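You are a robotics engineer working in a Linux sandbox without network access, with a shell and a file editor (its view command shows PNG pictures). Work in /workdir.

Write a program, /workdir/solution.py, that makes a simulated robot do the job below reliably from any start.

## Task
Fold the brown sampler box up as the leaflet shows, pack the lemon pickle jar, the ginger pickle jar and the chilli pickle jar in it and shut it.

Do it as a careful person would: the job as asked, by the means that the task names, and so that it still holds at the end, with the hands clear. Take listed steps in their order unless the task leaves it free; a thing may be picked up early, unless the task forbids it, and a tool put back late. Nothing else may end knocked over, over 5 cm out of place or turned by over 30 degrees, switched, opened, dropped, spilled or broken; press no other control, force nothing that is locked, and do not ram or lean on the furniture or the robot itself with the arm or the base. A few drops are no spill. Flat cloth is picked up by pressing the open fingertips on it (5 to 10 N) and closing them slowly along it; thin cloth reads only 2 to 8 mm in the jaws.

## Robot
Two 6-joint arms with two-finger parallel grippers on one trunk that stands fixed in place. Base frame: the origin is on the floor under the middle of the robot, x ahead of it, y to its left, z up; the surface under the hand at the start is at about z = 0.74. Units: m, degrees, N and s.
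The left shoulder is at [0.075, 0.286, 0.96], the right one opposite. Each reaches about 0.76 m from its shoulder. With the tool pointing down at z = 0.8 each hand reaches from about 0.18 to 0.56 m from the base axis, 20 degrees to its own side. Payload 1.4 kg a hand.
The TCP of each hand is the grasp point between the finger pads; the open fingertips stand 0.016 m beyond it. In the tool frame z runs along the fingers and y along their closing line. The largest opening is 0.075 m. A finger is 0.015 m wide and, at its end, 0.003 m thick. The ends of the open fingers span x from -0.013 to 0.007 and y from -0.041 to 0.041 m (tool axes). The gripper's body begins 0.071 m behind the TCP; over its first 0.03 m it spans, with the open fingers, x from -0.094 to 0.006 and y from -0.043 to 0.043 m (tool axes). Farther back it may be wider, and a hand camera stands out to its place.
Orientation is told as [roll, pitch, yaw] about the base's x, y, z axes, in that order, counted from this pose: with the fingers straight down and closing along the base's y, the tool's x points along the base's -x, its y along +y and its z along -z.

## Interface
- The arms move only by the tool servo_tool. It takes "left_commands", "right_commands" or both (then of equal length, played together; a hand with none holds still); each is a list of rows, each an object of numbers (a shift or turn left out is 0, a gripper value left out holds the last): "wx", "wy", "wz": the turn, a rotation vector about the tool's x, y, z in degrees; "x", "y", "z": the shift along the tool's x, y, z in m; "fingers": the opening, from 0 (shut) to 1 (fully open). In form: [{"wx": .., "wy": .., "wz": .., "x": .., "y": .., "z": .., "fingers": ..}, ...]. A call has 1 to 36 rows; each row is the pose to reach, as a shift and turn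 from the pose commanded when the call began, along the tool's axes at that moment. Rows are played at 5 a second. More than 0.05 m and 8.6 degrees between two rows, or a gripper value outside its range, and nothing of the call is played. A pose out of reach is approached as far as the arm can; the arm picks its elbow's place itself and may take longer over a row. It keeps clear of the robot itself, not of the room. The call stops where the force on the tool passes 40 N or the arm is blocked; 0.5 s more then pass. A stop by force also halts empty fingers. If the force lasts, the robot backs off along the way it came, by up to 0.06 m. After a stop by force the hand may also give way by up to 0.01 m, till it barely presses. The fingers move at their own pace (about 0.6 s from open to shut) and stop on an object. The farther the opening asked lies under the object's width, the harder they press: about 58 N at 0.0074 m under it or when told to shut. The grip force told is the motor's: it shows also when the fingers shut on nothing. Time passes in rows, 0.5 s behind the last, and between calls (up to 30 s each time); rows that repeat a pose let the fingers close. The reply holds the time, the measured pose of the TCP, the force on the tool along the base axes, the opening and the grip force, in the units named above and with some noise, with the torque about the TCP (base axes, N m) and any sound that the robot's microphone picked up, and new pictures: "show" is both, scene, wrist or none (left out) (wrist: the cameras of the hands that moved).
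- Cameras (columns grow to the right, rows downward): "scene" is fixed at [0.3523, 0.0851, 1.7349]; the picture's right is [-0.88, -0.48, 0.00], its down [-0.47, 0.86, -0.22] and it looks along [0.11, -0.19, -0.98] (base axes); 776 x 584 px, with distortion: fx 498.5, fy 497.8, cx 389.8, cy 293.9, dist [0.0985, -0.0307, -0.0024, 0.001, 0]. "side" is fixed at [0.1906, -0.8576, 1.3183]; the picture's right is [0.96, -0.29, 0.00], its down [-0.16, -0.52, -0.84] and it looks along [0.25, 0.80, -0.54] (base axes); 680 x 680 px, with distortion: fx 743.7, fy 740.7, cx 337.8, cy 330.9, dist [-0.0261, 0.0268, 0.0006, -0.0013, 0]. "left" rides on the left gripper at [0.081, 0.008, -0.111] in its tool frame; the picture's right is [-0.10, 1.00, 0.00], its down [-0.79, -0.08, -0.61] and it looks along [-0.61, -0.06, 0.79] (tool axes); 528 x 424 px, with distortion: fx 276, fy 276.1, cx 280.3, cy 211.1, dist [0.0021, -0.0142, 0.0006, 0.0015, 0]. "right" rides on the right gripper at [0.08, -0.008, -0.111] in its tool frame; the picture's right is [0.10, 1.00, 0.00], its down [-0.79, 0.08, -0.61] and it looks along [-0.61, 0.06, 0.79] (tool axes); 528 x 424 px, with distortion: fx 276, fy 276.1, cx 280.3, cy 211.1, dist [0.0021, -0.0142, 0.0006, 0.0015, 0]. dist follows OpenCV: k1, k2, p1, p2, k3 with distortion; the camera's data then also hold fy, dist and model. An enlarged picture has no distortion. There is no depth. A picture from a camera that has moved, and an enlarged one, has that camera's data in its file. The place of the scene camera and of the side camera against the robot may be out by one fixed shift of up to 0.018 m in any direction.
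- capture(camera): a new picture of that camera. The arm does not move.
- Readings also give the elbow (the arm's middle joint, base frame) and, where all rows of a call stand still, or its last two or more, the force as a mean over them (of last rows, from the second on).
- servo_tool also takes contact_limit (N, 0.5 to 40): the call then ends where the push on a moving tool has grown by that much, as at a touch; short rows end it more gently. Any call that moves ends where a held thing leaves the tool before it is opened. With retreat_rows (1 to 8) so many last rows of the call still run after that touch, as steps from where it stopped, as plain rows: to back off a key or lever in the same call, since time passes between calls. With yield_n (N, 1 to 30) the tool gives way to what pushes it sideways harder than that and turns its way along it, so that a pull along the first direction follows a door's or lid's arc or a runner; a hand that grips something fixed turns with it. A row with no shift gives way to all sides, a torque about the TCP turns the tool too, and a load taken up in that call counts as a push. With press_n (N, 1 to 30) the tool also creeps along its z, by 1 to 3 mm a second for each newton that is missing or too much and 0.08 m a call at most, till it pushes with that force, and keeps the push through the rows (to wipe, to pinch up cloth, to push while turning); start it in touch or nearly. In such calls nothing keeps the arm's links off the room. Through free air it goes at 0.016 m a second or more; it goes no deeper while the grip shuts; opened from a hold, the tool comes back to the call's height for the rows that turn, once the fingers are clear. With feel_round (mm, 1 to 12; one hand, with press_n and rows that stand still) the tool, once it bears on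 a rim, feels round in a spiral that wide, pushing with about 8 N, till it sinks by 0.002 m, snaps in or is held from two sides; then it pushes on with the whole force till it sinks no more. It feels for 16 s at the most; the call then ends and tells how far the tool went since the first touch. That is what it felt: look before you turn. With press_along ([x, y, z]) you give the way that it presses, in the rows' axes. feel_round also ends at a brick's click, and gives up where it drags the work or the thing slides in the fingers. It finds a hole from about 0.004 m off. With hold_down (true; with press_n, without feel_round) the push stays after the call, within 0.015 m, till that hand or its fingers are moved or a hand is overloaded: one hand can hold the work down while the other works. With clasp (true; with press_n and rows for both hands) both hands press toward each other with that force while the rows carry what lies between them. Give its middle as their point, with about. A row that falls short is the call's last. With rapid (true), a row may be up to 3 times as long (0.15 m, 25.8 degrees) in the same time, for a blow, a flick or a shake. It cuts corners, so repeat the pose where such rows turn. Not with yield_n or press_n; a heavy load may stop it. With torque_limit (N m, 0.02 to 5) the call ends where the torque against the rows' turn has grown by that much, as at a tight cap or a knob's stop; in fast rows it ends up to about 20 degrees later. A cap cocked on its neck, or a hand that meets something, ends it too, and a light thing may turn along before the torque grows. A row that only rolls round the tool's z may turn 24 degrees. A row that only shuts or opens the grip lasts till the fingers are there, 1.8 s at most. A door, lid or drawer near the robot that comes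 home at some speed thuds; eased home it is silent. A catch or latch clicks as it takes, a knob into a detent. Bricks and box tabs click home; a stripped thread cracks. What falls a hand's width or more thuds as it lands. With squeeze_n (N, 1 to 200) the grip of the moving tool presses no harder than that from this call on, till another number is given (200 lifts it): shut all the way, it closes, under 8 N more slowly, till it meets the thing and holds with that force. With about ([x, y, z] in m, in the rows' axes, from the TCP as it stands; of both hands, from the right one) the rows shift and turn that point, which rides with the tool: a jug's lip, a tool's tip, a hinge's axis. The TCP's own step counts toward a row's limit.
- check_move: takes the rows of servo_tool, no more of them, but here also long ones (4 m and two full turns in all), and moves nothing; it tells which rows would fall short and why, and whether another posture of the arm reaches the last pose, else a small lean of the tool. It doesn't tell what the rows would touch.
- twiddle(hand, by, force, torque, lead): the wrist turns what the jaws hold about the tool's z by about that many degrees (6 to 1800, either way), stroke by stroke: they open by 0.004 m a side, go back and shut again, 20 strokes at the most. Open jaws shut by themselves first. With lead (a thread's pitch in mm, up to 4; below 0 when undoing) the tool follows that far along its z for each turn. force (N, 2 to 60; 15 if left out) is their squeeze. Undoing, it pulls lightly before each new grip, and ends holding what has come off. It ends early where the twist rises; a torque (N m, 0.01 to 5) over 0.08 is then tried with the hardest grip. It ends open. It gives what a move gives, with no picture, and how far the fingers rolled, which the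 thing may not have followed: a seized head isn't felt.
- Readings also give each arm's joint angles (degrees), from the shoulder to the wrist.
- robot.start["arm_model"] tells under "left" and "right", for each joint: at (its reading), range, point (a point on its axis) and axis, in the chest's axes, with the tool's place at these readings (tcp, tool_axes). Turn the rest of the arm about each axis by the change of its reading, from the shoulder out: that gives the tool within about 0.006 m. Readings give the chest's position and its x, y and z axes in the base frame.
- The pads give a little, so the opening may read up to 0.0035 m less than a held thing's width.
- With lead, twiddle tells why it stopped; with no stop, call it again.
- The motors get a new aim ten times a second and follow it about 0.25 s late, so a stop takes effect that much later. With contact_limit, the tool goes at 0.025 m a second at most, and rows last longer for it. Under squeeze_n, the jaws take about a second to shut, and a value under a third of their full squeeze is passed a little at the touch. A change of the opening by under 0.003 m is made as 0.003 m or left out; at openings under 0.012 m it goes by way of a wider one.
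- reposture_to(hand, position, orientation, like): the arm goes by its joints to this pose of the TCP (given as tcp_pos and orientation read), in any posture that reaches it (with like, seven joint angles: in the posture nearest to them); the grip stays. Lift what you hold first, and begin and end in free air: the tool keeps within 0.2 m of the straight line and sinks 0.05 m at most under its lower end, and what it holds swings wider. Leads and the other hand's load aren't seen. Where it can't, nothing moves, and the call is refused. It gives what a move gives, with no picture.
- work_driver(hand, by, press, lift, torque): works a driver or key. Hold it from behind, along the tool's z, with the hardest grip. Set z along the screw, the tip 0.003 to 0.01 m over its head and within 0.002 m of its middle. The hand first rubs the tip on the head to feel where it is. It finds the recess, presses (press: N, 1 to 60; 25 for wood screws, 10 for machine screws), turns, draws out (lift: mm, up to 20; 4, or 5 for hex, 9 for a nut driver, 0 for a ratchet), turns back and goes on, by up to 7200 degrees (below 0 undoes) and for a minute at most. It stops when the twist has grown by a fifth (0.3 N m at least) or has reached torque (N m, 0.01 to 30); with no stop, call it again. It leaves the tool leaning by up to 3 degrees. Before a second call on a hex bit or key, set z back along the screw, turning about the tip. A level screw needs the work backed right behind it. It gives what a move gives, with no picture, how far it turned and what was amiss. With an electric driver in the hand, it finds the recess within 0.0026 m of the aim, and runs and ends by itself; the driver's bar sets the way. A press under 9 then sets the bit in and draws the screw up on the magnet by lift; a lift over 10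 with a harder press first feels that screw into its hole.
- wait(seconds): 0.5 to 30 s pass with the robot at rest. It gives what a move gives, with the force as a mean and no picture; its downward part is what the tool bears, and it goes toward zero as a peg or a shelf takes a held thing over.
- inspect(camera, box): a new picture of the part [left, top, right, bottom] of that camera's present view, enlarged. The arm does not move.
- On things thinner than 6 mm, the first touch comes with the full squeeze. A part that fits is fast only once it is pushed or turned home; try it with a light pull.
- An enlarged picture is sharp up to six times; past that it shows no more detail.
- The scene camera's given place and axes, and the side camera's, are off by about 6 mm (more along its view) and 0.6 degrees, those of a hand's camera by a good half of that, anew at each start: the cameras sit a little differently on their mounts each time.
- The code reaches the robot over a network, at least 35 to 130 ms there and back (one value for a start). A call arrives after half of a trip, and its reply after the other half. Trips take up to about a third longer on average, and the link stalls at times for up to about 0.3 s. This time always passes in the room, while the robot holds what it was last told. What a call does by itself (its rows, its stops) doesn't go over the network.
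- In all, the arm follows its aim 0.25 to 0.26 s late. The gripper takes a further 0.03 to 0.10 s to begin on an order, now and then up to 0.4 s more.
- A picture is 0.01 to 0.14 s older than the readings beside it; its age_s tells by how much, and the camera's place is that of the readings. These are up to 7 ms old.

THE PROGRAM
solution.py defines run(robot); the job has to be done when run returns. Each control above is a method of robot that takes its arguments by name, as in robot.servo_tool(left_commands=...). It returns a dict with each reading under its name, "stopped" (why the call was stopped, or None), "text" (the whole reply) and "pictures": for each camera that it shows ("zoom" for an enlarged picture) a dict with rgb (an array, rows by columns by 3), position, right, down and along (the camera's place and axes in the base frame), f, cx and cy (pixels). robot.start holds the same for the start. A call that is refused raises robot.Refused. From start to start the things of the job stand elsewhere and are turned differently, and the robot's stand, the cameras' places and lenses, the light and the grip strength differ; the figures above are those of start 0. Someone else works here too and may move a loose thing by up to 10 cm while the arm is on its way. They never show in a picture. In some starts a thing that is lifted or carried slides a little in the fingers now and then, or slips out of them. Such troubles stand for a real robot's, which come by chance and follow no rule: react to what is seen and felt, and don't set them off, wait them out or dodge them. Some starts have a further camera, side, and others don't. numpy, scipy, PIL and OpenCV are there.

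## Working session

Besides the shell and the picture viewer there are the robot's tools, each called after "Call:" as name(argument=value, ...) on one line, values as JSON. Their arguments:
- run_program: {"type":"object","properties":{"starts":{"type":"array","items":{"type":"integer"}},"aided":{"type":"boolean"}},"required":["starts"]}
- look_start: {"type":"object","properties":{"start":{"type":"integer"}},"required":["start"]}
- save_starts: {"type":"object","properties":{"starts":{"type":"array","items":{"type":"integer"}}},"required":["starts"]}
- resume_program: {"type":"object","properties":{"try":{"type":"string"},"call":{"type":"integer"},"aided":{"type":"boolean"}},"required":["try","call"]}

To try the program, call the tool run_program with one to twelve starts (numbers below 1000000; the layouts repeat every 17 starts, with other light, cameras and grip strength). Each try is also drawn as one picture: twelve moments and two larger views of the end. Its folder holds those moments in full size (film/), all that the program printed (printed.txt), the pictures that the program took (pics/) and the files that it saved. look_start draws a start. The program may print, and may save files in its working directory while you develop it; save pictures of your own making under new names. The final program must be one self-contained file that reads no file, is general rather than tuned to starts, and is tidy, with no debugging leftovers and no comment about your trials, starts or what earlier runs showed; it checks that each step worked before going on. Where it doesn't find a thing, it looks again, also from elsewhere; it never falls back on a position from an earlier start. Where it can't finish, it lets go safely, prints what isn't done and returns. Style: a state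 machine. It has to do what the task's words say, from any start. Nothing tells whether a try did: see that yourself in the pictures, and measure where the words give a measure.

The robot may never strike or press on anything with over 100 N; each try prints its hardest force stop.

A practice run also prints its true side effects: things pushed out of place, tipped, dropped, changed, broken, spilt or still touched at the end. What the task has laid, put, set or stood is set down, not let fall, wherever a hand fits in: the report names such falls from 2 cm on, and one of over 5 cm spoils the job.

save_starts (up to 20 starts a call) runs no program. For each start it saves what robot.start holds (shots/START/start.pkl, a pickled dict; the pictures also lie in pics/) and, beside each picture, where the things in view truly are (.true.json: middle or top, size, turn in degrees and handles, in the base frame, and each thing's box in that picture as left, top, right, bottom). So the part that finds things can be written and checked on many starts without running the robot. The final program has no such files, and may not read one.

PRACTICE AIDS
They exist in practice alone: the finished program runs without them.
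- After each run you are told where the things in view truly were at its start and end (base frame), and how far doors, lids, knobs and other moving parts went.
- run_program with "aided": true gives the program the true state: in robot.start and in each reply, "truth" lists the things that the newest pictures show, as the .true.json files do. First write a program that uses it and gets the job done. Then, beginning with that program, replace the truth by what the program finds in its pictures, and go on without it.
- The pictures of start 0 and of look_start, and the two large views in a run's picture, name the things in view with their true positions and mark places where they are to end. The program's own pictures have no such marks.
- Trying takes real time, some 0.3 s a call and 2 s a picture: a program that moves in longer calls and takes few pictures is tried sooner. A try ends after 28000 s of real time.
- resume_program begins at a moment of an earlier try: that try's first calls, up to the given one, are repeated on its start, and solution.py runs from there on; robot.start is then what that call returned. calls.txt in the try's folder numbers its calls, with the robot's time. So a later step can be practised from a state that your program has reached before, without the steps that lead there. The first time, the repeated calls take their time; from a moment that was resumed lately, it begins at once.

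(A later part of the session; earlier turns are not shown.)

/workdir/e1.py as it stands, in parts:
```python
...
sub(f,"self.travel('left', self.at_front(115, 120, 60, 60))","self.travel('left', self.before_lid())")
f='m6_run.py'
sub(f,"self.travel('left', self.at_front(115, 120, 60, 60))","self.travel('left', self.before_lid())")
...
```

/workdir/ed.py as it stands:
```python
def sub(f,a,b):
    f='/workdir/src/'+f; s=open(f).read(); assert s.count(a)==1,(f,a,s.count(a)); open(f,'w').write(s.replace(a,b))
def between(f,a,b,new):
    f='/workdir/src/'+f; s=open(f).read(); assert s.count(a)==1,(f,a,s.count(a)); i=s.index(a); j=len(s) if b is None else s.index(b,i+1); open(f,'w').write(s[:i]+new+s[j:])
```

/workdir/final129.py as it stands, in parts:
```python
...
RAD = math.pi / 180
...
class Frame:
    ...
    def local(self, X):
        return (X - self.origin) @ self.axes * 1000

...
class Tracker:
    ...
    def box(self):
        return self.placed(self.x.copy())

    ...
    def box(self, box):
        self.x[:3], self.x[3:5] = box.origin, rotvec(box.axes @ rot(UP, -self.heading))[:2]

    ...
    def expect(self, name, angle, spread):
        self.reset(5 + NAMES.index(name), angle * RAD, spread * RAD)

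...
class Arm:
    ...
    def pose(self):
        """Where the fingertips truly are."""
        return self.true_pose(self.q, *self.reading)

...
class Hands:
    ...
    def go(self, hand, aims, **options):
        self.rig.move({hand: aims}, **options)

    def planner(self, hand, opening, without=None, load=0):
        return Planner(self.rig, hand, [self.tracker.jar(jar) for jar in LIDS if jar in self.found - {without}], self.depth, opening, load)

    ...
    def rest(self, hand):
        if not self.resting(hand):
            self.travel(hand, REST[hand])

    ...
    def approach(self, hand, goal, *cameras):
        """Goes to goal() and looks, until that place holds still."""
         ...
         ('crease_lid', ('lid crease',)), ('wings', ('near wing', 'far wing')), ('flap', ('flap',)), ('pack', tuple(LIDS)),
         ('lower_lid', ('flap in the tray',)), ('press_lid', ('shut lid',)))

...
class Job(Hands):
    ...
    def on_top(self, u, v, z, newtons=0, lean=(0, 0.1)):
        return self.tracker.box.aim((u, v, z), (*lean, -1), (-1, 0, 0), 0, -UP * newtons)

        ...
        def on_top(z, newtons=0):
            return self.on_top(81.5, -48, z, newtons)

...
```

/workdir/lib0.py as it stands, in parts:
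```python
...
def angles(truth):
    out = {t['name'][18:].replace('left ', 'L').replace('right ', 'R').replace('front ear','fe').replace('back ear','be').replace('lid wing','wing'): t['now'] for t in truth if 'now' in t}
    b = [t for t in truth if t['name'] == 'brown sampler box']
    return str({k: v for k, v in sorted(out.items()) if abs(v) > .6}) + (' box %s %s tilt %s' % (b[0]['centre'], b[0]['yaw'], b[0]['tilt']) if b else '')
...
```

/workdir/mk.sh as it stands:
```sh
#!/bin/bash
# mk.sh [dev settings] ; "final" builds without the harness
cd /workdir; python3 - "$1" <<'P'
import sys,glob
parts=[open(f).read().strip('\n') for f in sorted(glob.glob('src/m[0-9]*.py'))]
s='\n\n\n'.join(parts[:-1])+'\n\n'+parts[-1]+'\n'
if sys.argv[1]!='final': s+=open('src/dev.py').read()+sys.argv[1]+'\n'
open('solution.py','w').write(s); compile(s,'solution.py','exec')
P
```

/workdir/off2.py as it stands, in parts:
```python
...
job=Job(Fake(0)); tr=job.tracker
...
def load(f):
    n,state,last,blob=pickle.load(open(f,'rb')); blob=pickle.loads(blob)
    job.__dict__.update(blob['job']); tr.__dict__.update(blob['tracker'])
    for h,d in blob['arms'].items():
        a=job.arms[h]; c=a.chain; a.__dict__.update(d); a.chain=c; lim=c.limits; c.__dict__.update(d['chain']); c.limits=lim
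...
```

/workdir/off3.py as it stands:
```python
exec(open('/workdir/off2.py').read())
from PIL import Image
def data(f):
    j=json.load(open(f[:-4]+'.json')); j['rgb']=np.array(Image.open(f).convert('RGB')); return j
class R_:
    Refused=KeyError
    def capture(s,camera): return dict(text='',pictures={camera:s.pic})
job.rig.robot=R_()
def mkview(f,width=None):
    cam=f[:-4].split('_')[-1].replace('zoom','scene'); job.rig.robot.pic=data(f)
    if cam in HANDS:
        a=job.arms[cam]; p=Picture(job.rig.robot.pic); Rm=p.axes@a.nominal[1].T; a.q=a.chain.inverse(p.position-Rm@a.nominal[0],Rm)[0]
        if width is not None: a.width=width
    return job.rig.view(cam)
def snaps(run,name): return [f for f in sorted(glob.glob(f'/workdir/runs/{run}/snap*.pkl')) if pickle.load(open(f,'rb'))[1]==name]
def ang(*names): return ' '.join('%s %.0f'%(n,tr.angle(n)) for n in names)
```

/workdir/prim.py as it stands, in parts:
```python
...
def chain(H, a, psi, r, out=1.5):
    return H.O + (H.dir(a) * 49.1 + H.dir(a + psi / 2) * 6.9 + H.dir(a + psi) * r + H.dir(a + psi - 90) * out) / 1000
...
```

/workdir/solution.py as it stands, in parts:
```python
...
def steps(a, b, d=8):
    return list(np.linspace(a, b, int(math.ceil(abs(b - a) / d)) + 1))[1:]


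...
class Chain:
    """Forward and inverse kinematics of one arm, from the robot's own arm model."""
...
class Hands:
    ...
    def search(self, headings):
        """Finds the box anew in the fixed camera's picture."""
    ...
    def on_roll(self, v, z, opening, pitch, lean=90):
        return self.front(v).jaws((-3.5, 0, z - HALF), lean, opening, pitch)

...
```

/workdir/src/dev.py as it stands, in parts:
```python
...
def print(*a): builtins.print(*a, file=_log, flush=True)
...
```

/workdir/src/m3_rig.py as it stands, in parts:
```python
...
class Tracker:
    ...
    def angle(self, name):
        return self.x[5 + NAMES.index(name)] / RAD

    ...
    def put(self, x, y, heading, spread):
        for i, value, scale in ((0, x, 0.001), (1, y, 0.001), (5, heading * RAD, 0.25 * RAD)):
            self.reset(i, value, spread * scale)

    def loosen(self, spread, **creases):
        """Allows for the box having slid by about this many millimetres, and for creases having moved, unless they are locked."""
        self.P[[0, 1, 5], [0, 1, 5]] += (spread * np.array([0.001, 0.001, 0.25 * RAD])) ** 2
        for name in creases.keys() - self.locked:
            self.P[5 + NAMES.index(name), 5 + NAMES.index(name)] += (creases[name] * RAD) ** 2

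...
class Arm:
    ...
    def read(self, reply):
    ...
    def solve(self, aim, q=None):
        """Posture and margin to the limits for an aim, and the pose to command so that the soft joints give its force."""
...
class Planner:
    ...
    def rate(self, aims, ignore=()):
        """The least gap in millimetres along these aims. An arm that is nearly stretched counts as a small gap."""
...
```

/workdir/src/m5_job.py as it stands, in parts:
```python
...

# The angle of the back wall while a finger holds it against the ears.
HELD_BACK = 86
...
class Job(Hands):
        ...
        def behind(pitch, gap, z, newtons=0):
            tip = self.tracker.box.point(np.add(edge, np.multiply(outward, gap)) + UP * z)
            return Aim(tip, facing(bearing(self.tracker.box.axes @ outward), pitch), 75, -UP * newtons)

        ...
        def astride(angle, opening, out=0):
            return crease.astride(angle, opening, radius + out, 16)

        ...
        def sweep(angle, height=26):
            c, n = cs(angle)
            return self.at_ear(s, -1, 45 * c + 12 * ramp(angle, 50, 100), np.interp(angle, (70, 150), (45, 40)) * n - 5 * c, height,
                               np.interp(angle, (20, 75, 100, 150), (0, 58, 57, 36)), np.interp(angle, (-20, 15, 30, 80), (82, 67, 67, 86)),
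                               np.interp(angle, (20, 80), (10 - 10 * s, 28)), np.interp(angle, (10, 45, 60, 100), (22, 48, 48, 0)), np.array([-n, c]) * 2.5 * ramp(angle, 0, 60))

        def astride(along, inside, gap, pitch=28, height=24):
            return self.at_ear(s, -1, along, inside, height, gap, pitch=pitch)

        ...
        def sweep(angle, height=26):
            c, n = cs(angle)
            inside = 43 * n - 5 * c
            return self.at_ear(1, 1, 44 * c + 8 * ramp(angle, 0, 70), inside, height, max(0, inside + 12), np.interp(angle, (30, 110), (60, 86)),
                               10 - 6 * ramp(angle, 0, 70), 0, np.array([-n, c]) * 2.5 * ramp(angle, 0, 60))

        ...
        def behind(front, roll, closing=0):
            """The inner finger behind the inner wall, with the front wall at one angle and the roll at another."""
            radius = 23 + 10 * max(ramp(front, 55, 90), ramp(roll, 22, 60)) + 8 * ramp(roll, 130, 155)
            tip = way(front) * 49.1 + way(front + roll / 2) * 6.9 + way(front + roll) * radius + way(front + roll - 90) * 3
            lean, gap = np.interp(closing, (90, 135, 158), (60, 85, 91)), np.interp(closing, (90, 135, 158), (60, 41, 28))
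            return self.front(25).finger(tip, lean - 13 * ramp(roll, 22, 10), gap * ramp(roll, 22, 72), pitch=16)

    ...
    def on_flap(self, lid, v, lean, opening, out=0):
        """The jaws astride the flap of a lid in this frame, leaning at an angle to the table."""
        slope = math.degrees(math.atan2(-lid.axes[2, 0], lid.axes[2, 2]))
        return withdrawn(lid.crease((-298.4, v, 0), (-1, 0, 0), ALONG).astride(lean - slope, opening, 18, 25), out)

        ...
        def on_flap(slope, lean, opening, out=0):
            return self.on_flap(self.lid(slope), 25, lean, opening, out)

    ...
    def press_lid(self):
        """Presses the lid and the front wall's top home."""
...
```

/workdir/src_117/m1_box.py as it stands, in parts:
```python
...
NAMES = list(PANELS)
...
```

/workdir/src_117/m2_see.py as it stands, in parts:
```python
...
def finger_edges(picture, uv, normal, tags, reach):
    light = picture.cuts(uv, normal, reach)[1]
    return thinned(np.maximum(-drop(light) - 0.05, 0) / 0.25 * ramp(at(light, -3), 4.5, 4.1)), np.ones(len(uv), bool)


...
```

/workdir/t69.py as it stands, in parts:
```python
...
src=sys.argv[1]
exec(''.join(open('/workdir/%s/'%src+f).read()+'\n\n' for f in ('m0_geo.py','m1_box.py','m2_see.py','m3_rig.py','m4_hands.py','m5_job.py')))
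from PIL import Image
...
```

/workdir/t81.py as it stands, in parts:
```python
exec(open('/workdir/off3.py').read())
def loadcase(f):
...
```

```bash
cd /workdir && sed -n 250,340p src/m3_rig.py; sed -n 430,443p src/m3_rig.py; cat > t90.py <<'E'
exec(open('/workdir/off3.py').read())
load(snaps('130_start226','press_lid')[0])
for place in ((.396,-.028,75),(.407,.013,72),(.42,.03,72),(.435,.035,69),(.385,-.04,78)):
    tr.put(*place,1)
    for lean in ((0,0),(0,.1),(.1,0),(.1,-.05),(.15,-.1),(.2,-.1),(.3,-.15)):
        out=[]
        for v in (0,-30):
            aims=[job.on_top(u,v,z,0,lean) for u,z in ((62,110),(82,80),(82,50))]
            pl=job.planner('right',0)
            out.append('%5.0f'%pl.rate(aims,ignore=('table','card','jar'))+' el%3.0f'%(job.arms['right'].solve(aims[-1])[0][2]/RAD)+' %3.0f'%(job.arms['right'].solve(aims[0])[0][3]/RAD))
        print(place,lean,out)
E
python3 t90.py 2>&1 | tail -40
```

```text
        return np.linalg.norm((point - self.chain.points[0])[:2])

    def solve(self, aim, q=None):
        """Posture and margin to the limits for an aim, and the pose to command so that the soft joints give its force."""
        q = self.chain.inverse(aim.tip, aim.R, q)[0]
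        for _ in range(4):
            error, last = self.tracker.error(self.name, self.chain, q), q
            q, margin = self.chain.inverse(aim.tip - error[:3], turn(-error[3:]) @ aim.R, q)
            if np.abs(q - last).max() * np.linalg.norm(error[3:]) < 0.002:
                break
        bent = q
        if aim.force is not None:
            lever = np.zeros(3) if aim.at is None else aim.at - aim.tip
            bent = q + self.chain.jacobian(q)[2].T @ np.r_[aim.force, np.cross(lever, aim.force)] / self.STIFFNESS
        return q, margin, self.chain.forward(np.clip(bent, *self.chain.limits.T))[:2]

    def balls(self, Q, opening, errors=None):
        """Centres and radii of balls that cover the hand and the arm, for a stack of postures with these errors of pose."""
        errors = self.errors(Q) if errors is None else errors
        tip, R, points, axes = self.chain.forward(Q)
        hand, k = hand_balls(opening), np.linspace(0, 1, 5)[:, None]
        offsets = hand[:, :3] @ R.transpose(0, 2, 1)
        links = [points[:, None, a] * (1 - k) + points[:, None, a + 1] * k for a in (2, 3)]
        links.append(points[:, None, 4] - axes[:, None, 4] * self.chain.axes[0, 2] * 0.045)
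        centres = np.concatenate([(tip + errors[:, :3])[:, None] + offsets + np.cross(errors[:, None, 3:], offsets)] + links, 1)
        return centres, np.r_[hand[:, 3], np.full(5, 0.05), np.full(5, 0.045), 0.038]

    def errors(self, Q):
        return np.array([self.tracker.error(self.name, self.chain, q) for q in Q])


class Rig:
    """Moves the arms through aims and takes pictures."""

    def __init__(self, robot, tracker):
        self.robot, self.tracker, self.heard = robot, tracker, ''
        self.arms = {name: Arm(name, robot.start, tracker) for name in HANDS}
        self.scene = {key: value for key, value in robot.start['pictures']['scene'].items() if key != 'rgb'}
        self.scene_size = robot.start['pictures']['scene']['rgb'].shape[1::-1]

    def rows(self, ways, pace):
        """Evenly spaced commands for each hand, with the hands' aims kept in step."""
        rows = {name: [] for name in ways}
        last = {name: (self.arms[name].command, self.arms[name].q) for name in ways}
        for i in range(max(map(len, ways.values()))):
            legs = {}
            for name, aims in ways.items():
                aim, (begin, q) = aims[min(i, len(aims) - 1)], last[name]
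                if aim.tip is not None:
                    q, margin, end = self.arms[name].solve(aim, q)
                    require(margin > -3, 'a pose is out of reach')
                    last[name] = end, q
                end = last[name][0]
                legs[name] = begin, end[0] - begin[0], rotvec(begin[1].T @ end[1]), aim.opening
            n = math.ceil(max(max(np.linalg.norm(d) / 0.04, np.linalg.norm(w) / (8.4 * RAD), 0.01) for _, d, w, _ in legs.values()) / pace)
            for name, ((tip, R), d, w, opening) in legs.items():
                rows[name] += [(tip + d * k / n, R @ turn(w * k / n), opening) for k in range(1, n + 1)]
        return rows

    def move(self, ways, pace=1.0, holding=False, **options):
        """Plays the aims of one hand or both. Unless a hand is holding a jar, card that leaves the jaws ends nothing."""
        rows = self.rows(ways, pace)
        while any(rows.values()):
            commands = {}
            for name, poses in rows.items():
                tip0, R0 = self.arms[name].command
                commands[name + '_commands'] = [
                    dict(zip(('x', 'y', 'z', 'wx', 'wy', 'wz'), np.r_[R0.T @ (tip - tip0 - (R - R0)[:, 2] * TIP), rotvec(R0.T @ R) / RAD].tolist()),
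                         **({} if opening is None else {'fingers': float(np.clip(opening / 75, 0, 1))}))
                    for tip, R, opening in poses[:36]]
            reply = self.take(self.call('servo_tool', **commands, **options))
            row = re.search(r'stopped in row (\d+)', reply['text'])
            missed = any(float(far) > 0.008 or float(askew) > 4 for far, askew in re.findall(r'short by ([\d.]+) m and ([\d.]+)', reply['text']))
            done, short = int(row.group(1)) if row else 36, reply['stopped'] or missed
            for name, arm in self.arms.items():
                if name in rows:
                    arm.command = rows[name][:done][-1][:2]
                if (short or 'now the measured one' in reply['text']) and (name in rows or f'{name} hand' in reply['text']):
                    arm.command, arm.stopped = arm.reading, True
                arm.stopped |= name in rows and 'short by' in reply['text']
            if short:
                require('held thing left' in reply['text'] and not holding, reply['stopped'] or 'a pose is out of reach')
                rows = {name: self.bridge(self.arms[name].command, poses[min(done, len(poses) - 1):]) for name, poses in rows.items()}
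            else:
                rows = {name: poses[36:] for name, poses in rows.items()}

    @staticmethod
    def bridge(begin, poses):
        """The remaining commands, led into from where a stop left the hand."""
        (tip, R), (end_tip, end_R, opening) = begin, poses[0]
        return [(tip + (end_tip - tip) * k, R @ turn(rotvec(R.T @ end_R) * k), opening) for k in (1 / 3, 2 / 3)] + poses
                    arm=(np.linalg.norm(C[:, :, None] - self.other[0], axis=-1) - self.other[1]).min(2))
        return {kind: (gap - r).min(1) for kind, gap in gaps.items()}

    def rate(self, aims, ignore=()):
        """The least gap in millimetres along these aims. An arm that is nearly stretched counts as a small gap."""
        Q, q = [], None
        for aim in aims:
            q, margin, _ = self.arm.solve(aim, q)
            if margin < 0:
                return -1000
            Q.append(q)
        gaps = dict(self.gaps(np.array(Q)), elbow=(np.array(Q)[:, 2] / RAD - Chain.ELBOW_EASY) / 1000)
        return min(gap.min() * 1000 for kind, gap in gaps.items() if kind not in ignore)

(0.396, -0.028, 75) (0, 0) ['-1000 el 21  82', '-1000 el 17  85']
(0.396, -0.028, 75) (0, 0.1) ['-1000 el 17  87', '-1000 el 17  85']
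(0.396, -0.028, 75) (0.1, 0) ['  -41 el 48  67', '  -29 el 34  73']
(0.396, -0.028, 75) (0.1, -0.05) ['  -47 el 52  64', '  -34 el 41  69']
(0.396, -0.028, 75) (0.15, -0.1) ['  -41 el 62  56', '  -30 el 54  59']
(0.396, -0.028, 75) (0.2, -0.1) ['  -35 el 68  51', '  -28 el 61  54']
(0.396, -0.028, 75) (0.3, -0.15) ['  -26 el 80  40', '  -30 el 74  42']
(0.407, 0.013, 72) (0, 0) ['-1000 el 17  80', '-1000 el 17  77']
(0.407, 0.013, 72) (0, 0.1) ['-1000 el 17  80', '-1000 el 17  77']
(0.407, 0.013, 72) (0.1, 0) ['-1000 el 17  80', '-1000 el 17  77']
(0.407, 0.013, 72) (0.1, -0.05) ['-1000 el 17  80', '-1000 el 17  77']
(0.407, 0.013, 72) (0.15, -0.1) ['-1000 el 29  69', '-1000 el 17  77']
(0.407, 0.013, 72) (0.2, -0.1) ['  -72 el 43  61', '-1000 el 29  67']
(0.407, 0.013, 72) (0.3, -0.15) ['  -54 el 61  47', '  -46 el 54  50']
(0.42, 0.03, 72) (0, 0) ['-1000 el 17  75', '-1000 el 17  72']
(0.42, 0.03, 72) (0, 0.1) ['-1000 el 17  75', '-1000 el 17  72']
(0.42, 0.03, 72) (0.1, 0) ['-1000 el 17  75', '-1000 el 17  72']
(0.42, 0.03, 72) (0.1, -0.05) ['-1000 el 17  75', '-1000 el 17  72']
(0.42, 0.03, 72) (0.15, -0.1) ['-1000 el 17  75', '-1000 el 17  72']
(0.42, 0.03, 72) (0.2, -0.1) ['-1000 el 17  75', '-1000 el 17  72']
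(0.42, 0.03, 72) (0.3, -0.15) ['  -70 el 48  53', '  -65 el 37  57']
(0.435, 0.035, 69) (0, 0) ['-1000 el 17  71', '-1000 el 17  69']
(0.435, 0.035, 69) (0, 0.1) ['-1000 el 17  71', '-1000 el 17  69']
(0.435, 0.035, 69) (0.1, 0) ['-1000 el 17  71', '-1000 el 17  69']
(0.435, 0.035, 69) (0.1, -0.05) ['-1000 el 17  71', '-1000 el 17  69']
(0.435, 0.035, 69) (0.15, -0.1) ['-1000 el 17  71', '-1000 el 17  68']
(0.435, 0.035, 69) (0.2, -0.1) ['-1000 el 17  71', '-1000 el 17  68']
(0.435, 0.035, 69) (0.3, -0.15) ['  -71 el 32  59', '-1000 el 17  68']
(0.385, -0.04, 78) (0, 0) ['  -50 el 46  73', '-1000 el 30  80']
(0.385, -0.04, 78) (0, 0.1) ['  -54 el 33  81', '-1000 el 17  87']
(0.385, -0.04, 78) (0.1, 0) ['  -34 el 60  62', '  -31 el 50  67']
(0.385, -0.04, 78) (0.1, -0.05) ['  -37 el 63  59', '  -34 el 55  63']
(0.385, -0.04, 78) (0.15, -0.1) ['  -28 el 72  52', '  -34 el 65  55']
(0.385, -0.04, 78) (0.2, -0.1) ['  -23 el 76  48', '  -29 el 70  50']
(0.385, -0.04, 78) (0.3, -0.15) ['  -17 el 87  37', '  -19 el 81  39']
```

```bash
cd /workdir && python3 - <<'E'
exec(open('/workdir/ed.py').read())
between('m5_job.py','    def press_lid(self):','        self.tracker.expect(\'top\', 88, 5)','''    def press_lid(self):
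        """Presses the lid and the front wall's top home. The fingertips touch before they push, or the wrist would swing them off."""
        def on_top(u, z, newtons=0):
            return self.on_top(u, 0, z, newtons, (0.3, -0.15))

        self.rest('left')
        self.approach('right', lambda: on_top(62, 110))
        for u, newtons in ((62, 8), (81.5, 22), (79.5, 26)):
            self.go('right', [on_top(u, z) for z in (80, 70, 62, 57, 53, 50, 47, 47)])
            level = self.tracker.box.local(self.arms['right'].pose.tip)[2] - 1
            self.go('right', [on_top(u, level, newtons * k) for k in (0.2, 0.4, 0.6, 0.8) + (1,) * 10 + (0.6, 0.3, 0)] + [on_top(u, 80)])
''')
E
sed -n 653,670p src/m5_job.py; ./mk.sh "WATCH={'press_lid':'hand'};SPLIT={('press_lid',18):[14]};FROM='tuck_flap'"
```

```text
    def press_lid(self):
        """Presses the lid and the front wall's top home. The fingertips touch before they push, or the wrist would swing them off."""
        def on_top(u, z, newtons=0):
            return self.on_top(u, 0, z, newtons, (0.3, -0.15))

        self.rest('left')
        self.approach('right', lambda: on_top(62, 110))
        for u, newtons in ((62, 8), (81.5, 22), (79.5, 26)):
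            self.go('right', [on_top(u, z) for z in (80, 70, 62, 57, 53, 50, 47, 47)])
            level = self.tracker.box.local(self.arms['right'].pose.tip)[2] - 1
            self.go('right', [on_top(u, level, newtons * k) for k in (0.2, 0.4, 0.6, 0.8) + (1,) * 10 + (0.6, 0.3, 0)] + [on_top(u, 80)])
        self.tracker.expect('top', 88, 5)
        self.tracker.expect('inner', 91, 5)
        self.rest('right')
        return self.inspect

    def inspect(self):
        self.travel('left', self.before_lid())
```

Call:
resume_program(try="125_start226", call=361, aided=true)

```text
start 226: the program ran to its end; ended at 880 s after 35 calls; force stops 0; side effects: none; picture: runs/131_start226/film.png
truly, at the start (base frame, m): brown sampler box middle [0.308, -0.092, 0.741], turned 136.0 degrees; lemon pickle jar middle [0.474, 0.193, 0.76], turned 18.0 degrees; brown sampler box inside top [0.307, -0.093, 0.743], turned 136.0 degrees; ginger pickle jar middle [0.609, 0.067, 0.76], turned -161.0 degrees; chilli pickle jar middle [0.706, 0.008, 0.76], turned -179.0 degrees; brown sampler box left side middle [0.385, -0.165, 0.741], turned to 0.0 degrees (shut 90.0, open 0.0); brown sampler box left back ear middle [0.308, -0.245, 0.741], turned to 0.0 degrees (shut 90.0, open 0.0); brown sampler box right front ear middle [0.309, 0.063, 0.741], turned to -0.0 degrees (shut 90.0, open 0.0); brown sampler box back wall middle [0.231, -0.172, 0.741], turned to -0.0 degrees (shut 90.0, open 0.0); brown sampler box inner wall middle [0.423, 0.029, 0.741], turned to 0.0 degrees (shut 90.0, open 0.0); brown sampler box left front ear middle [0.462, -0.083, 0.741], turned to -0.0 degrees (shut 90.0, open 0.0); brown sampler box wall top middle [0.404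, 0.009, 0.741], turned to -0.0 degrees (shut 90.0, open 0.0); brown sampler box front wall middle [0.385, -0.011, 0.741], turned to -0.0 degrees (shut 90.0, open 0.0); brown sampler box left lid wing middle [0.226, -0.317, 0.741], turned to 0.0 degrees (shut 90.0, open 0.0); brown sampler box right side middle [0.231, -0.018, 0.741], turned to 0.0 degrees (shut 90.0, open 0.0); brown sampler box lid middle [0.158, -0.249, 0.741], turned to 0.0 degrees (shut 90.0, open 0.0)
truly, at the end (base frame, m): brown sampler box middle [0.396, -0.012, 0.741], turned 167.0 degrees; brown sampler box inside top [0.396, -0.014, 0.743], turned 167.0 degrees; brown sampler box wall top middle [0.415, 0.069, 0.791], turned to 88.2 degrees (shut 90.0, open 0.0); brown sampler box front wall middle [0.416, 0.072, 0.766], turned to 89.4 degrees (shut 90.0, open 0.0); brown sampler box inner wall middle [0.414, 0.065, 0.767], turned to 90.9 degrees (shut 90.0, open 0.0); brown sampler box lid flap middle [0.413, 0.061, 0.765], turned to 85.3 degrees (shut 90.0, open 0.0); leaflet middle [0.57, -0.363, 0.873], turned -116.0 degrees; brown sampler box right side middle [0.317, 0.006, 0.766], turned to 89.6 degrees (shut 90.0, open 0.0); brown sampler box right lid wing middle [0.322, 0.0, 0.769], turned to 94.6 degrees (shut 90.0, open 0.0); brown sampler box lid middle [0.395, -0.019, 0.788], turned to 94.4 degrees (shut 90.0, open 0.0); brown sampler box back wall middle [0.377, -0.098, 0.766], turned to 87.6 degrees (shut 90.0, open 0.0); brown sampler box left back ear middle [0.43, -0.106, 0.766], turned to 89.4 degrees (shut 90.0, open 0.0); brown sampler box left lid wing middle [0.468, -0.033, 0.769], turned to 95.9 degrees (shut 90.0, open 0.0); brown sampler box left side middle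 [0.476, -0.031, 0.766], turned to 89.6 degrees (shut 90.0, open 0.0)
truly, parts that move: brown sampler box left side turns from 90 (shut) to 0 (open) degrees: 0 at the start, 0 to 89.7 on the way, 89.6 at the end; brown sampler box left back ear turns from 90 (shut) to 0 (open) degrees: 0 at the start, 0 to 93 on the way, 89.4 at the end; brown sampler box right front ear turns from 90 (shut) to 0 (open) degrees: -0 at the start, -0 to 89.6 on the way, 89.6 at the end; brown sampler box back wall turns from 90 (shut) to 0 (open) degrees: -0 at the start, -0 to 89.9 on the way, 87.6 at the end; brown sampler box inner wall turns from 90 (shut) to 0 (open) degrees: 0 at the start, 0 to 102.3 on the way, 90.9 at the end; brown sampler box left front ear turns from 90 (shut) to 0 (open) degrees: -0 at the start, -0 to -0 on the way, -0 at the end; brown sampler box wall top turns from 90 (shut) to 0 (open) degrees: -0 at the start, -0 to 89.5 on the way, 88.2 at the end; brown sampler box front wall turns from 90 (shut) to 0 (open) degrees: -0 at the start, -0 to 90.6 on the way, 89.4 at the end
```

```bash
cd /workdir; d=runs/131_start226; cut -c1-200 $d/log.txt
```

```text
resumed 0.0 /workdir/runs/130_start226/snap363.pkl
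== tuck_flap call 363 t815 cpu1
  a0 LS tuck_flap:2262 0:20.6/0.79 [bac 97] [lid 83] [fla 90] fro=90+0 top=77+0 inn=102-0 bac=88+10 lid=92-9 fla=87+3 Fwa=89-2 FBea=90+1 Fwi=96-4 Nwa=89-1 NFea=90+1 NBea=90+1 Nwi=95+10 box(396 -12 77 
== press_lid call 370 t826 cpu8
  a2 R approach<press_lid:2289 0:12.5/0.88 lid=92-14
    press_lid:2291 r tip[62.  0. 48.] F[-1.  1.  2.] w0.0 g43 a3
    press_lid:2293 r tip[60.  1. 46.] F[ 3. -1.  9.] w0.0 g43 a4 lid=95-16 fla=85+5
    press_lid:2293 r tip[62. -1. 77.] F[ 2. -1. -2.] w0.0 g42 a5
    press_lid:2291 r tip[81.  0. 50.] F[-1.  0.  3.] w0.0 g43 a6
    press_lid:2293 r tip[76.  4. 44.] F[ 2. -1. 18.] w0.0 g42 a7 top=84-8 inn=95+7
    press_lid:2293 r tip[80.  0. 78.] F[ 7. -3. -1.] w0.0 g42 a8
    press_lid:2291 r tip[80. -1. 49.] F[1. 0. 2.] w0.0 g43 a9
    press_lid:2293 r tip[74.  6. 42.] F[ 4. -2. 19.] w0.0 g43 a10 top=90-13 inn=91+11
    press_lid:2293 r tip[78.  0. 79.] F[ 3. -1. -2.] w0.0 g42 a11
== inspect call 392 t868 cpu10
  a12 LS inspect:2302 0:38.2/0.86 [bac 88] [lid 93] [fla 87] top=88-6 inn=91+1 bac=88-0 lid=94-1 fla=85+2 err(0 1 0.1)
The box is folded, packed and shut.
END call 398 t880 cpu16
```

```bash
cd /workdir && python3 - <<'E'
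exec(open('/workdir/ed.py').read())
sub('m5_job.py','((62, 8), (81.5, 22), (79.5, 26))','((62, 8), (81.5, 24), (79.5, 28))')
sub('m5_job.py','(80, 70, 62, 57, 53, 50, 47, 47)','(80, 70, 62, 57, 53, 49, 46, 46)')
E
for d in runs/129_*; do echo $d $(stat -c %y $d/solution.py | cut -c12-19) $(stat -c %y $(ls $d/pics/*.png | head -1) | cut -c12-19) $(stat -c %y $d/film.png | cut -c12-19) $(ls $d/pics/*.png | wc -l); done; uptime; df -h /workdir | tail -1; du -sh runs; ps aux --sort=-%cpu | head -4 | cut -c1-200
```

```text
runs/129_start240 01:43:27 00:00:00 00:00:00 143
runs/129_start241 01:43:02 00:00:00 00:00:00 140
runs/129_start244 01:43:02 00:00:00 00:00:00 142
runs/129_start248 01:43:02 00:00:00 00:00:00 145
runs/129_start249 01:43:32 00:00:00 00:00:00 149
runs/129_start254 01:42:58 00:00:00 00:00:00 154
 02:35:03 up 19:30,  0 users,  load average: 0.12, 0.19, 0.47
/dev/vda        252G   12G   70G  14% /
9.7G	runs
USER       PID %CPU %MEM    VSZ   RSS TTY      STAT START   TIME COMMAND
agent    23583  3.8  0.0   5864  3188 ?        S    02:35   0:00 bash /dev/fd/3
root     22626  0.8  0.0      0     0 ?        I    01:19   0:38 [kdamond.0]
```

```bash
cd /workdir && cat src/m4_hands.py | sed -n 1,135p
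```

```text
# ---------------------------------------------------------------- moves and looks that all steps share

REST = {'left': Aim(np.array([0.27, 0.27, 0.95]), facing(0)), 'right': Aim(np.array([0.27, -0.42, 0.95]), facing(0))}

# The places of the table that a hand looks at in search of a jar.
LOOKOUTS = [('left', 0.55, 0.1), ('right', 0.58, -0.08), ('left', 0.45, 0.2), ('left', 0.42, -0.05), ('right', 0.4, -0.3)]

# Grips on a jar, each reaching farther than the last: the hand's pitch, and how far the fingertips pass the jar's middle.
GRIPS = ((22, 3), (30, 5), (38, 7), (45, 8), (50, 8), (55, 8), (59, 7), (59, 3))

# The hand's pitches between which a fallen jar is turned up, the fullest turn first.
RIGHTING = ((-30, 55), (-17, 55), (-30, 45), (-5, 55), (-17, 45), (-30, 30), (3, 57))

# How a jar is moved: by which hand, in which grip, and how far the hand is swung round at the jar and at its new place.
Move = collections.namedtuple('Move', 'hand grip swing place last_swing')


def raised(aim, millimetres, opening=None):
    return Aim(aim.tip + UP * millimetres / 1000, aim.R, aim.opening if opening is None else opening)


def withdrawn(aim, millimetres, opening=None):
    return Aim(aim.tip - aim.R[:, 2] * millimetres / 1000, aim.R, aim.opening if opening is None else opening)


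class Hands:
    """What the two hands can do with the box, and what they know of it."""

    def __init__(self, robot):
        self.tracker = Tracker()
        self.rig = Rig(robot, self.tracker)
        self.arms = self.rig.arms
        self.found, self.done, self.pinching, self.failures = set(), set(), set(), collections.Counter()
        self.depth, self.pinch_radius, self.tipped, self.picked = 0.70, 20, None, None
        self.stowed, self.fallen, self.upset, self.tried = {}, {}, set(), []

    def go(self, hand, aims, **options):
        self.rig.move({hand: aims}, **options)

    def planner(self, hand, opening, without=None, load=0):
        return Planner(self.rig, hand, [self.tracker.jar(jar) for jar in LIDS if jar in self.found - {without}], self.depth, opening, load)

    def travel(self, hand, goal):
        """Goes to an aim by a way that keeps clear of everything."""
        arm = self.arms[hand]
        if arm.astray > 0.01:
            arm.command, arm.stopped = arm.reading, True
        q, margin, _ = arm.solve(goal)
        require(margin > -3, 'a pose is out of reach')
        opening = arm.width if goal.opening is None else goal.opening
        postures, cut = self.planner(hand, max(opening, arm.width)).route(q)
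        require(cut < 0.09, f'the {hand} hand finds no free way')
        aims = [arm.true_pose(q, *arm.chain.forward(q)[:2])._replace(opening=goal.opening) for q in postures[:-1]]
        self.go(hand, aims + [goal], pace=0.5 if postures[:, 2].min() < Chain.ELBOW_EASY * RAD else 1, squeeze_n=200)
        self.rig.settle(hand)

    def resting(self, hand):
        return np.linalg.norm(self.arms[hand].pose.tip - REST[hand].tip) < 0.04

    def rest(self, hand):
        if not self.resting(hand):
            self.travel(hand, REST[hand])

    def rest_both(self):
        for hand in HANDS:
            self.rest(hand)

    def view(self, camera):
        return self.rig.view(camera, self.tracker.box.point((-60, 0, 30)))

    def search(self, headings):
        """Finds the box anew in the fixed camera's picture."""
        view, tracker = self.rig.view('scene'), self.tracker
        before, found = tracker.state, []
        for place in spot_box(view.picture, tracker.eye(view), tracker.surface(), tracker.box.origin, headings):
            tracker.put(*place, 10)
            found.append(self.explain([view], 0))
            tracker.state = before
        state = max(found, key=lambda fit: fit[0])[2]
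        require(state, 'the box is not to be seen')
        tracker.state = state

    def explain(self, views, slide, guesses=({},), spread=0, lead=1):
        """The best fit to these views, if the box has slid by about this much: score, support and state."""
        tracker, before, best = self.tracker, self.tracker.state, (0, 0, None)
        for guess in guesses:
            tracker.loosen(slide)
            for crease, angle in guess.items():
                tracker.expect(crease, angle, spread)
            fits = [fit for view in views if (fit := tracker.observe(view))]
            score = sum(fit['score'] for fit in fits) * (lead if guess is guesses[0] else 1)
            if score > best[0] + (0.5 if best[2] else 0.15):
                best = score, min(fit['quality'] for fit in fits), tracker.state
            tracker.state = before
        return best

    def locate(self, *cameras, guesses=({},), spread=9, lead=1):
        """Looks at the box with these cameras, and searches for it if they do not show it where it was.
        Of several guesses at the angles of its creases, the one that leads to the best fit is taken; the first may have a lead.
        Gives the views."""
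        views = [self.view(camera) for camera in cameras]
        score, quality, state = self.explain(views, 0, guesses, spread, lead)
        if quality < 0.66:
            slid = self.explain(views, 15, guesses, spread, lead)
            if slid[0] > 1.3 * score + 0.5 and slid[1] > 0.6:
                state = slid[2]
        if state is None:
            if 'scene' not in cameras:
                return self.locate('scene', *cameras, guesses=guesses, spread=spread, lead=lead)
            self.search(self.tracker.heading + np.arange(-40, 41, 5))
            state = self.explain(views, 0, guesses, spread, lead)[2]
        self.tracker.state = state or self.tracker.state
        for jar, place in self.stowed.items():
            self.tracker.put_jar(jar, self.tracker.box.point(place), 4)
        if 'scene' in cameras and self.slope() < 85:
            self.notice_moved_jars(views[cameras.index('scene')])
        return views

    def find_leaflet(self):
        """Sees where the leaflet stands. Until then the hands keep away from the whole far side of the table."""
        views = [self.rig.view('scene')]
        for azimuth in (-50, -35):
            if not self.tracker.leaflet:
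                self.travel('left', Aim(np.array([0.35, -0.02, 1.02]), facing(azimuth, 50), 75))
                views.append(self.rig.view('left'))
                self.tracker.leaflet = spot_leaflet([(view.picture, self.tracker.eye(view)) for view in views])
        self.rest('left')

    def slope(self):
        return self.tracker.angle('back') + self.tracker.angle('lid')

    def measure(self, crease, angles, *cameras):
        """The angle of a crease that has been worked and should now be near one of these angles."""
        self.locate(*cameras, guesses=[{crease: angle} for angle in angles])
        return self.tracker.angle(crease)
```

```bash
cd /workdir && ./mk.sh final && python3 - <<'E'
import ast,re,collections
s=open('solution.py').read(); t=ast.parse(s)
names=collections.Counter(re.findall(r'[A-Za-z_]\w*',s))
for n in ast.walk(t):
    if isinstance(n,(ast.FunctionDef,ast.ClassDef)) and names[n.name]<2: print('unused def',n.name)
    if isinstance(n,(ast.Import,ast.ImportFrom)):
        for a in n.names:
            if names[a.asname or a.name.split('.')[0]]<2: print('unused import',a.name)
    if isinstance(n,ast.Name) and isinstance(n.ctx,ast.Store) and names[n.id]<2 and n.id!='_': print('unused name',n.id,n.lineno)
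    if isinstance(n,ast.Attribute) and isinstance(n.ctx,ast.Store) and names[n.attr]<2: print('unused attr',n.attr)
for f in ast.walk(t):
    if isinstance(f,ast.FunctionDef):
        loads={n.id for n in ast.walk(f) if isinstance(n,ast.Name) and isinstance(n.ctx,ast.Load)}
        for a in f.args.args:
            if a.arg not in loads and a.arg not in('self','_'): print('unused arg',f.name,a.arg)
        for n in ast.walk(f):
            if isinstance(n,ast.Name) and isinstance(n.ctx,ast.Store) and n.id not in loads and n.id!='_': print('unused local',f.name,n.id)
print('long',[(i+1,len(l)) for i,l in enumerate(s.split('\n')) if len(l)>150])
print([l for l in s.split('\n') if re.search(r'\b(try \d|start \d|debug|TODO|truth|open\(|pickle\.|trial|print\()',l)])
E
sed -n 1,27p solution.py
```

```text
unused def run
unused arg finger_edges tags
long [(212, 165), (1119, 163), (1709, 171), (1896, 177), (1920, 157), (1922, 154), (1970, 154), (1974, 156), (2006, 158), (2167, 152), (2258, 171), (2339, 154)]
['            trial = around + rng.normal(size=(3, 6)) * (0.08 if fresh else rng.choice([0.03, 0.12]))', '            trial = np.clip(trial + rng.normal(size=6) * (0.35 if fresh else 0.04), low, high)', '            if (result := cost(trial)) < best:', '                vias, best = trial, result', "                print(f'{state.__name__}: {trouble}')", "            print('Not done:', ', '.join(part + ' jar' * (part in LIDS) for _, parts in STEPS for part in parts if part not in self.done))", "            print('The box is folded, packed and shut.')"]
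"""Folds the sampler box in the leaflet's order, packs the three jars and shuts the lid.

Lengths are metres in the base frame and millimetres in the box frame (u towards the front
wall, v towards the near side wall, z up from the table). Angles are degrees unless noted.
"""
import collections
import contextlib
import functools
import itertools
import math
import re

import cv2
import numpy as np
from scipy.spatial import cKDTree
from scipy.spatial.transform import Rotation

HANDS = ('left', 'right')
UP = np.array([0.0, 0.0, 1.0])
ALONG = np.array([0.0, 1.0, 0.0])
DOWN = np.diag([-1.0, 1.0, -1.0])
TABLE = 0.74
TIP = 0.016
RAD = math.pi / 180


# ---------------------------------------------------------------- geometry
```

```bash
cd /workdir && grep -n -A12 "def finger_edges" solution.py; grep -n -B3 -A3 "finger_edges" solution.py | tail -12; for n in 212 1119 1709 1896 1920 1922 1970 1974 2006 2167 2258 2339; do sed -n ${n}p solution.py; done; sed -n 1119,1120p solution.py
```

```text
492:def finger_edges(picture, uv, normal, tags, reach):
493-    light = picture.cuts(uv, normal, reach)[1]
494-    return thinned(np.maximum(-drop(light) - 0.05, 0) / 0.25 * ramp(at(light, -3), 4.5, 4.1)), np.ones(len(uv), bool)
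495-
496-
497-def fit_mount(picture, position, axes):
498-    """The camera's true place and axes on its hand, from where its picture shows the open fingers."""
499-    X, along, across = finger_outline()
500-
501-    def outline(_):
502-        return (lambda x: (X / 1000 - position - x[:3]) @ turn(x[3:]) @ axes,
503-                along @ axes, across @ axes, np.full(len(X), 0.5), np.arange(len(X)))
504-
492:def finger_edges(picture, uv, normal, tags, reach):
493-    light = picture.cuts(uv, normal, reach)[1]
494-    return thinned(np.maximum(-drop(light) - 0.05, 0) / 0.25 * ramp(at(light, -3), 4.5, 4.1)), np.ones(len(uv), bool)
495-
--
502-        return (lambda x: (X / 1000 - position - x[:3]) @ turn(x[3:]) @ axes,
503-                along @ axes, across @ axes, np.full(len(X), 0.5), np.arange(len(X)))
504-
505:    fit = fit_outline(picture, np.zeros(6), np.diag([0.003] * 3 + [0.3 * RAD] * 3) ** 2, outline, finger_edges)
506-    return position + fit['x'][:3], turn(fit['x'][3:]) @ axes, fit['support'].mean()
507-
508-
        panels[side + ' wing'] = ('lid', (0, s * 77), (0, s), out([(-140.4, 77), (-144.4, 89), (-153.4, 99), (-166.4, 108), (-184.4, 117), (-276, 117), (-291, 77)]))
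        low, high = np.maximum(chain.limits[:, 0] + 0.05, [-3, -3, Chain.ELBOW_EASY * RAD, -3, 0.25, -3]), chain.limits[:, 1] - [0.05, 0.05, 0.1, 0.05, 0.25, 0.05]
        self.flap_place = self.roomy_place(SHUT_PLACE, lambda: [('right', self.on_flap(self.lid(22), 25, 160, 0)), ('left', self.on_roll(10, 12, 9, 35))], back=16, lid=42)
                               np.interp(angle, (20, 80), (10 - 10 * s, 28)), np.interp(angle, (10, 45, 60, 100), (22, 48, 48, 0)), np.array([-n, c]) * 2.5 * ramp(angle, 0, 60))
            return crease.jaws((46 * c - 3.3, 0, height), 75, 0, np.interp(angle, (0, 90, 140), (32, 26, 33)), np.array([-n, c, 0]) * 3 * ramp(angle, 0, 60))
        return [sweep(-15, 80), sweep(-15, 50)] + [sweep(angle) for angle in [-15] + steps(-15, 165, 10) + [165] * 4 + steps(165, 115)] + [sweep(115, 85)]
                self.go('left', [behind(90, 158, 158)] * 3 + [self.on_roll(25, z, opening, 16, lean) for z, opening, lean in ((10, 18, 90), (11, 10, 88))]
        for name, angle in (('front', 90), ('top', 64), ('inner', 116), ('near wall', 89), ('far wall', 89), ('near front ear', 90), ('far front ear', 90)):
        for name, angle in (('front', 89.5), ('top', 77), ('inner', 102), ('near wall', 89), ('far wall', 89), ('near front ear', 90), ('far front ear', 90)):
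            self.go('right', [on_flap(*at, 0) for at in np.linspace((22, 160), (54, 123), 6)] + [on_flap(54, 123, 20)] * 2 + [on_flap(54, 123, 30, 60)])
        self.go('left', [astride(gape, (u, 0, z)) for gape, u, z in ((11.5, 76, 67), (11, 86, 70), (10, 100, 69), (8, 110, 62), (5, 112, 54), (2, 112, 46), (0, 112, 41))])
        tracker.loosen(10, **{name: 4 if name in self.done & {'flap', 'near wing', 'far wing'} else 10 for name in NAMES[1:] if tracker.angle(name) > 10})
        low, high = np.maximum(chain.limits[:, 0] + 0.05, [-3, -3, Chain.ELBOW_EASY * RAD, -3, 0.25, -3]), chain.limits[:, 1] - [0.05, 0.05, 0.1, 0.05, 0.25, 0.05]
        vias, best = [], cost([])
```

```bash
cd /workdir && cp solution.py /tmp/before.py && python3 - <<'E'
exec(open('/workdir/ed.py').read())
sub('m1_box.py',"(0, s), out([(-140.4, 77)","(0, s),\n                                  out([(-140.4, 77)")
sub('m3_rig.py',"low, high = np.maximum(chain.limits[:, 0] + 0.05, [-3, -3, Chain.ELBOW_EASY * RAD, -3, 0.25, -3]), chain.limits[:, 1] - [0.05, 0.05, 0.1, 0.05, 0.25, 0.05]",
 "low = np.maximum(chain.limits[:, 0] + 0.05, [-3, -3, Chain.ELBOW_EASY * RAD, -3, 0.25, -3])\n        high = chain.limits[:, 1] - [0.05, 0.05, 0.1, 0.05, 0.25, 0.05]")
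sub('m5_job.py',"25, 160, 0)), ('left', self.on_roll(10, 12, 9, 35))]","25, 160, 0)),\n                                                                ('left', self.on_roll(10, 12, 9, 35))]")
sub('m5_job.py',"(22, 48, 48, 0)), np.array([-n, c])","(22, 48, 48, 0)),\n                               np.array([-n, c])")
sub('m5_job.py',"(32, 26, 33)), np.array([-n, c, 0])","(32, 26, 33)),\n                               np.array([-n, c, 0])")
sub('m5_job.py',"        return [sweep(-15, 80), sweep(-15, 50)] + [sweep(angle) for angle in [-15] + steps(-15, 165, 10) + [165] * 4 + steps(165, 115)] + [sweep(115, 85)]",
 "        angles = [-15] + steps(-15, 165, 10) + [165] * 4 + steps(165, 115)\n        return [sweep(-15, 80), sweep(-15, 50)] + [sweep(angle) for angle in angles] + [sweep(115, 85)]")
sub('m5_job.py',"[behind(90, 158, 158)] * 3 + [self.on_roll","[behind(90, 158, 158)] * 3\n                        + [self.on_roll")
sub('m5_job.py',"('inner', 116), ('near wall', 89), ('far wall', 89), ('near front ear', 90), ('far front ear', 90)):","('inner', 116), *HELD_BY_FRONT):")
sub('m5_job.py',"('inner', 102), ('near wall', 89), ('far wall', 89), ('near front ear', 90), ('far front ear', 90)):","('inner', 102), *HELD_BY_FRONT):")
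sub('m5_job.py',"# The angle of the back wall while","# The creases that the rolled front wall holds, and their angles.\nHELD_BY_FRONT = (('near wall', 89), ('far wall', 89), ('near front ear', 90), ('far front ear', 90))\n\n# The angle of the back wall while")
sub('m5_job.py',"(54, 123), 6)] + [on_flap(54, 123, 20)]","(54, 123), 6)]\n                    + [on_flap(54, 123, 20)]")
sub('m5_job.py',"        self.go('left', [astride(gape, (u, 0, z)) for gape, u, z in ((11.5, 76, 67), (11, 86, 70), (10, 100, 69), (8, 110, 62), (5, 112, 54), (2, 112, 46), (0, 112, 41))])",
 "        way_out = ((11.5, 76, 67), (11, 86, 70), (10, 100, 69), (8, 110, 62), (5, 112, 54), (2, 112, 46), (0, 112, 41))\n        self.go('left', [astride(gape, (u, 0, z)) for gape, u, z in way_out])")
sub('m6_run.py',"        tracker.loosen(10, **{name: 4 if name in self.done & {'flap', 'near wing', 'far wing'} else 10 for name in NAMES[1:] if tracker.angle(name) > 10})",
 "        settled = self.done & {'flap', 'near wing', 'far wing'}\n        tracker.loosen(10, **{name: 4 if name in settled else 10 for name in NAMES[1:] if tracker.angle(name) > 10})")
sub('m2_see.py',"def finger_edges(picture, uv, normal, tags, reach)","def finger_edges(picture, uv, normal, _tags, reach)")
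E
./mk.sh final; diff /tmp/before.py solution.py | grep '^>' | cut -c1-160; grep -n "finger_edges\|tags=" solution.py | cut -c1-140; grep -n "edges(picture" solution.py
```

```text
>         panels[side + ' wing'] = ('lid', (0, s * 77), (0, s),
>                                   out([(-140.4, 77), (-144.4, 89), (-153.4, 99), (-166.4, 108), (-184.4, 117), (-276, 117), (-291, 77)]))
> def finger_edges(picture, uv, normal, _tags, reach):
>         low = np.maximum(chain.limits[:, 0] + 0.05, [-3, -3, Chain.ELBOW_EASY * RAD, -3, 0.25, -3])
>         high = chain.limits[:, 1] - [0.05, 0.05, 0.1, 0.05, 0.25, 0.05]
> # The creases that the rolled front wall holds, and their angles.
> HELD_BY_FRONT = (('near wall', 89), ('far wall', 89), ('near front ear', 90), ('far front ear', 90))
> 
>         self.flap_place = self.roomy_place(SHUT_PLACE, lambda: [('right', self.on_flap(self.lid(22), 25, 160, 0)),
>                                                                 ('left', self.on_roll(10, 12, 9, 35))], back=16, lid=42)
>                                np.interp(angle, (20, 80), (10 - 10 * s, 28)), np.interp(angle, (10, 45, 60, 100), (22, 48, 48, 0)),
>                                np.array([-n, c]) * 2.5 * ramp(angle, 0, 60))
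>             return crease.jaws((46 * c - 3.3, 0, height), 75, 0, np.interp(angle, (0, 90, 140), (32, 26, 33)),
>                                np.array([-n, c, 0]) * 3 * ramp(angle, 0, 60))
>         angles = [-15] + steps(-15, 165, 10) + [165] * 4 + steps(165, 115)
>         return [sweep(-15, 80), sweep(-15, 50)] + [sweep(angle) for angle in angles] + [sweep(115, 85)]
>                 self.go('left', [behind(90, 158, 158)] * 3
>                         + [self.on_roll(25, z, opening, 16, lean) for z, opening, lean in ((10, 18, 90), (11, 10, 88))]
>         for name, angle in (('front', 90), ('top', 64), ('inner', 116), *HELD_BY_FRONT):
>         for name, angle in (('front', 89.5), ('top', 77), ('inner', 102), *HELD_BY_FRONT):
>             self.go('right', [on_flap(*at, 0) for at in np.linspace((22, 160), (54, 123), 6)]
>                     + [on_flap(54, 123, 20)] * 2 + [on_flap(54, 123, 30, 60)])
>         way_out = ((11.5, 76, 67), (11, 86, 70), (10, 100, 69), (8, 110, 62), (5, 112, 54), (2, 112, 46), (0, 112, 41))
>         self.go('left', [astride(gape, (u, 0, z)) for gape, u, z in way_out])
>         settled = self.done & {'flap', 'near wing', 'far wing'}
>         tracker.loosen(10, **{name: 4 if name in settled else 10 for name in NAMES[1:] if tracker.angle(name) > 10})
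472:                tags=tags[seen], support=support[seen], weight=weight[seen], uv=uv[seen])
493:def finger_edges(picture, uv, normal, _tags, reach):
506:    fit = fit_outline(picture, np.zeros(6), np.diag([0.003] * 3 + [0.3 * RAD] * 3) ** 2, outline, finger_edges)
401:def card_edges(picture, uv, normal, tags, reach):
493:def finger_edges(picture, uv, normal, _tags, reach):
```

```bash
cd /workdir && grep -n "edges(" solution.py | cut -c1-160; sed -n 438,450p solution.py | cut -c1-160; cp solution.py final132.py; rm -rf src_bak132; cp -r src src_bak132
```

```text
401:def card_edges(picture, uv, normal, tags, reach):
493:def finger_edges(picture, uv, normal, _tags, reach):
            target = look_up(moment, Z) / (m + 1e-6) + A @ start
            H = (A.T * w[:, None]) @ A + np.eye(len(start))
            Z = np.linalg.solve(H, ((w * target) @ A)[..., None])[..., 0]
    best = np.argmin(cost(mass, Z))
    return Z[best], H[best], np.minimum(look_up(mass, Z)[best] * 1.5, 1)


def fit_outline(picture, x0, P, outline, score, guess=None):
    """Updates the state (x0, P) so that a model's outline lies on the picture's edges.

    outline(x) gives a function from the state to points in the camera's axes, the ways along and
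    across the edge at each point, their weights and their tags; score rates offsets across the edges."""
    values, vectors = np.linalg.eigh(P)
```

```bash
cd /workdir && grep -n "score(" solution.py | cut -c1-160
```

```text
468:        edges, seen = score(picture, uv, normal, tags, reach)
```

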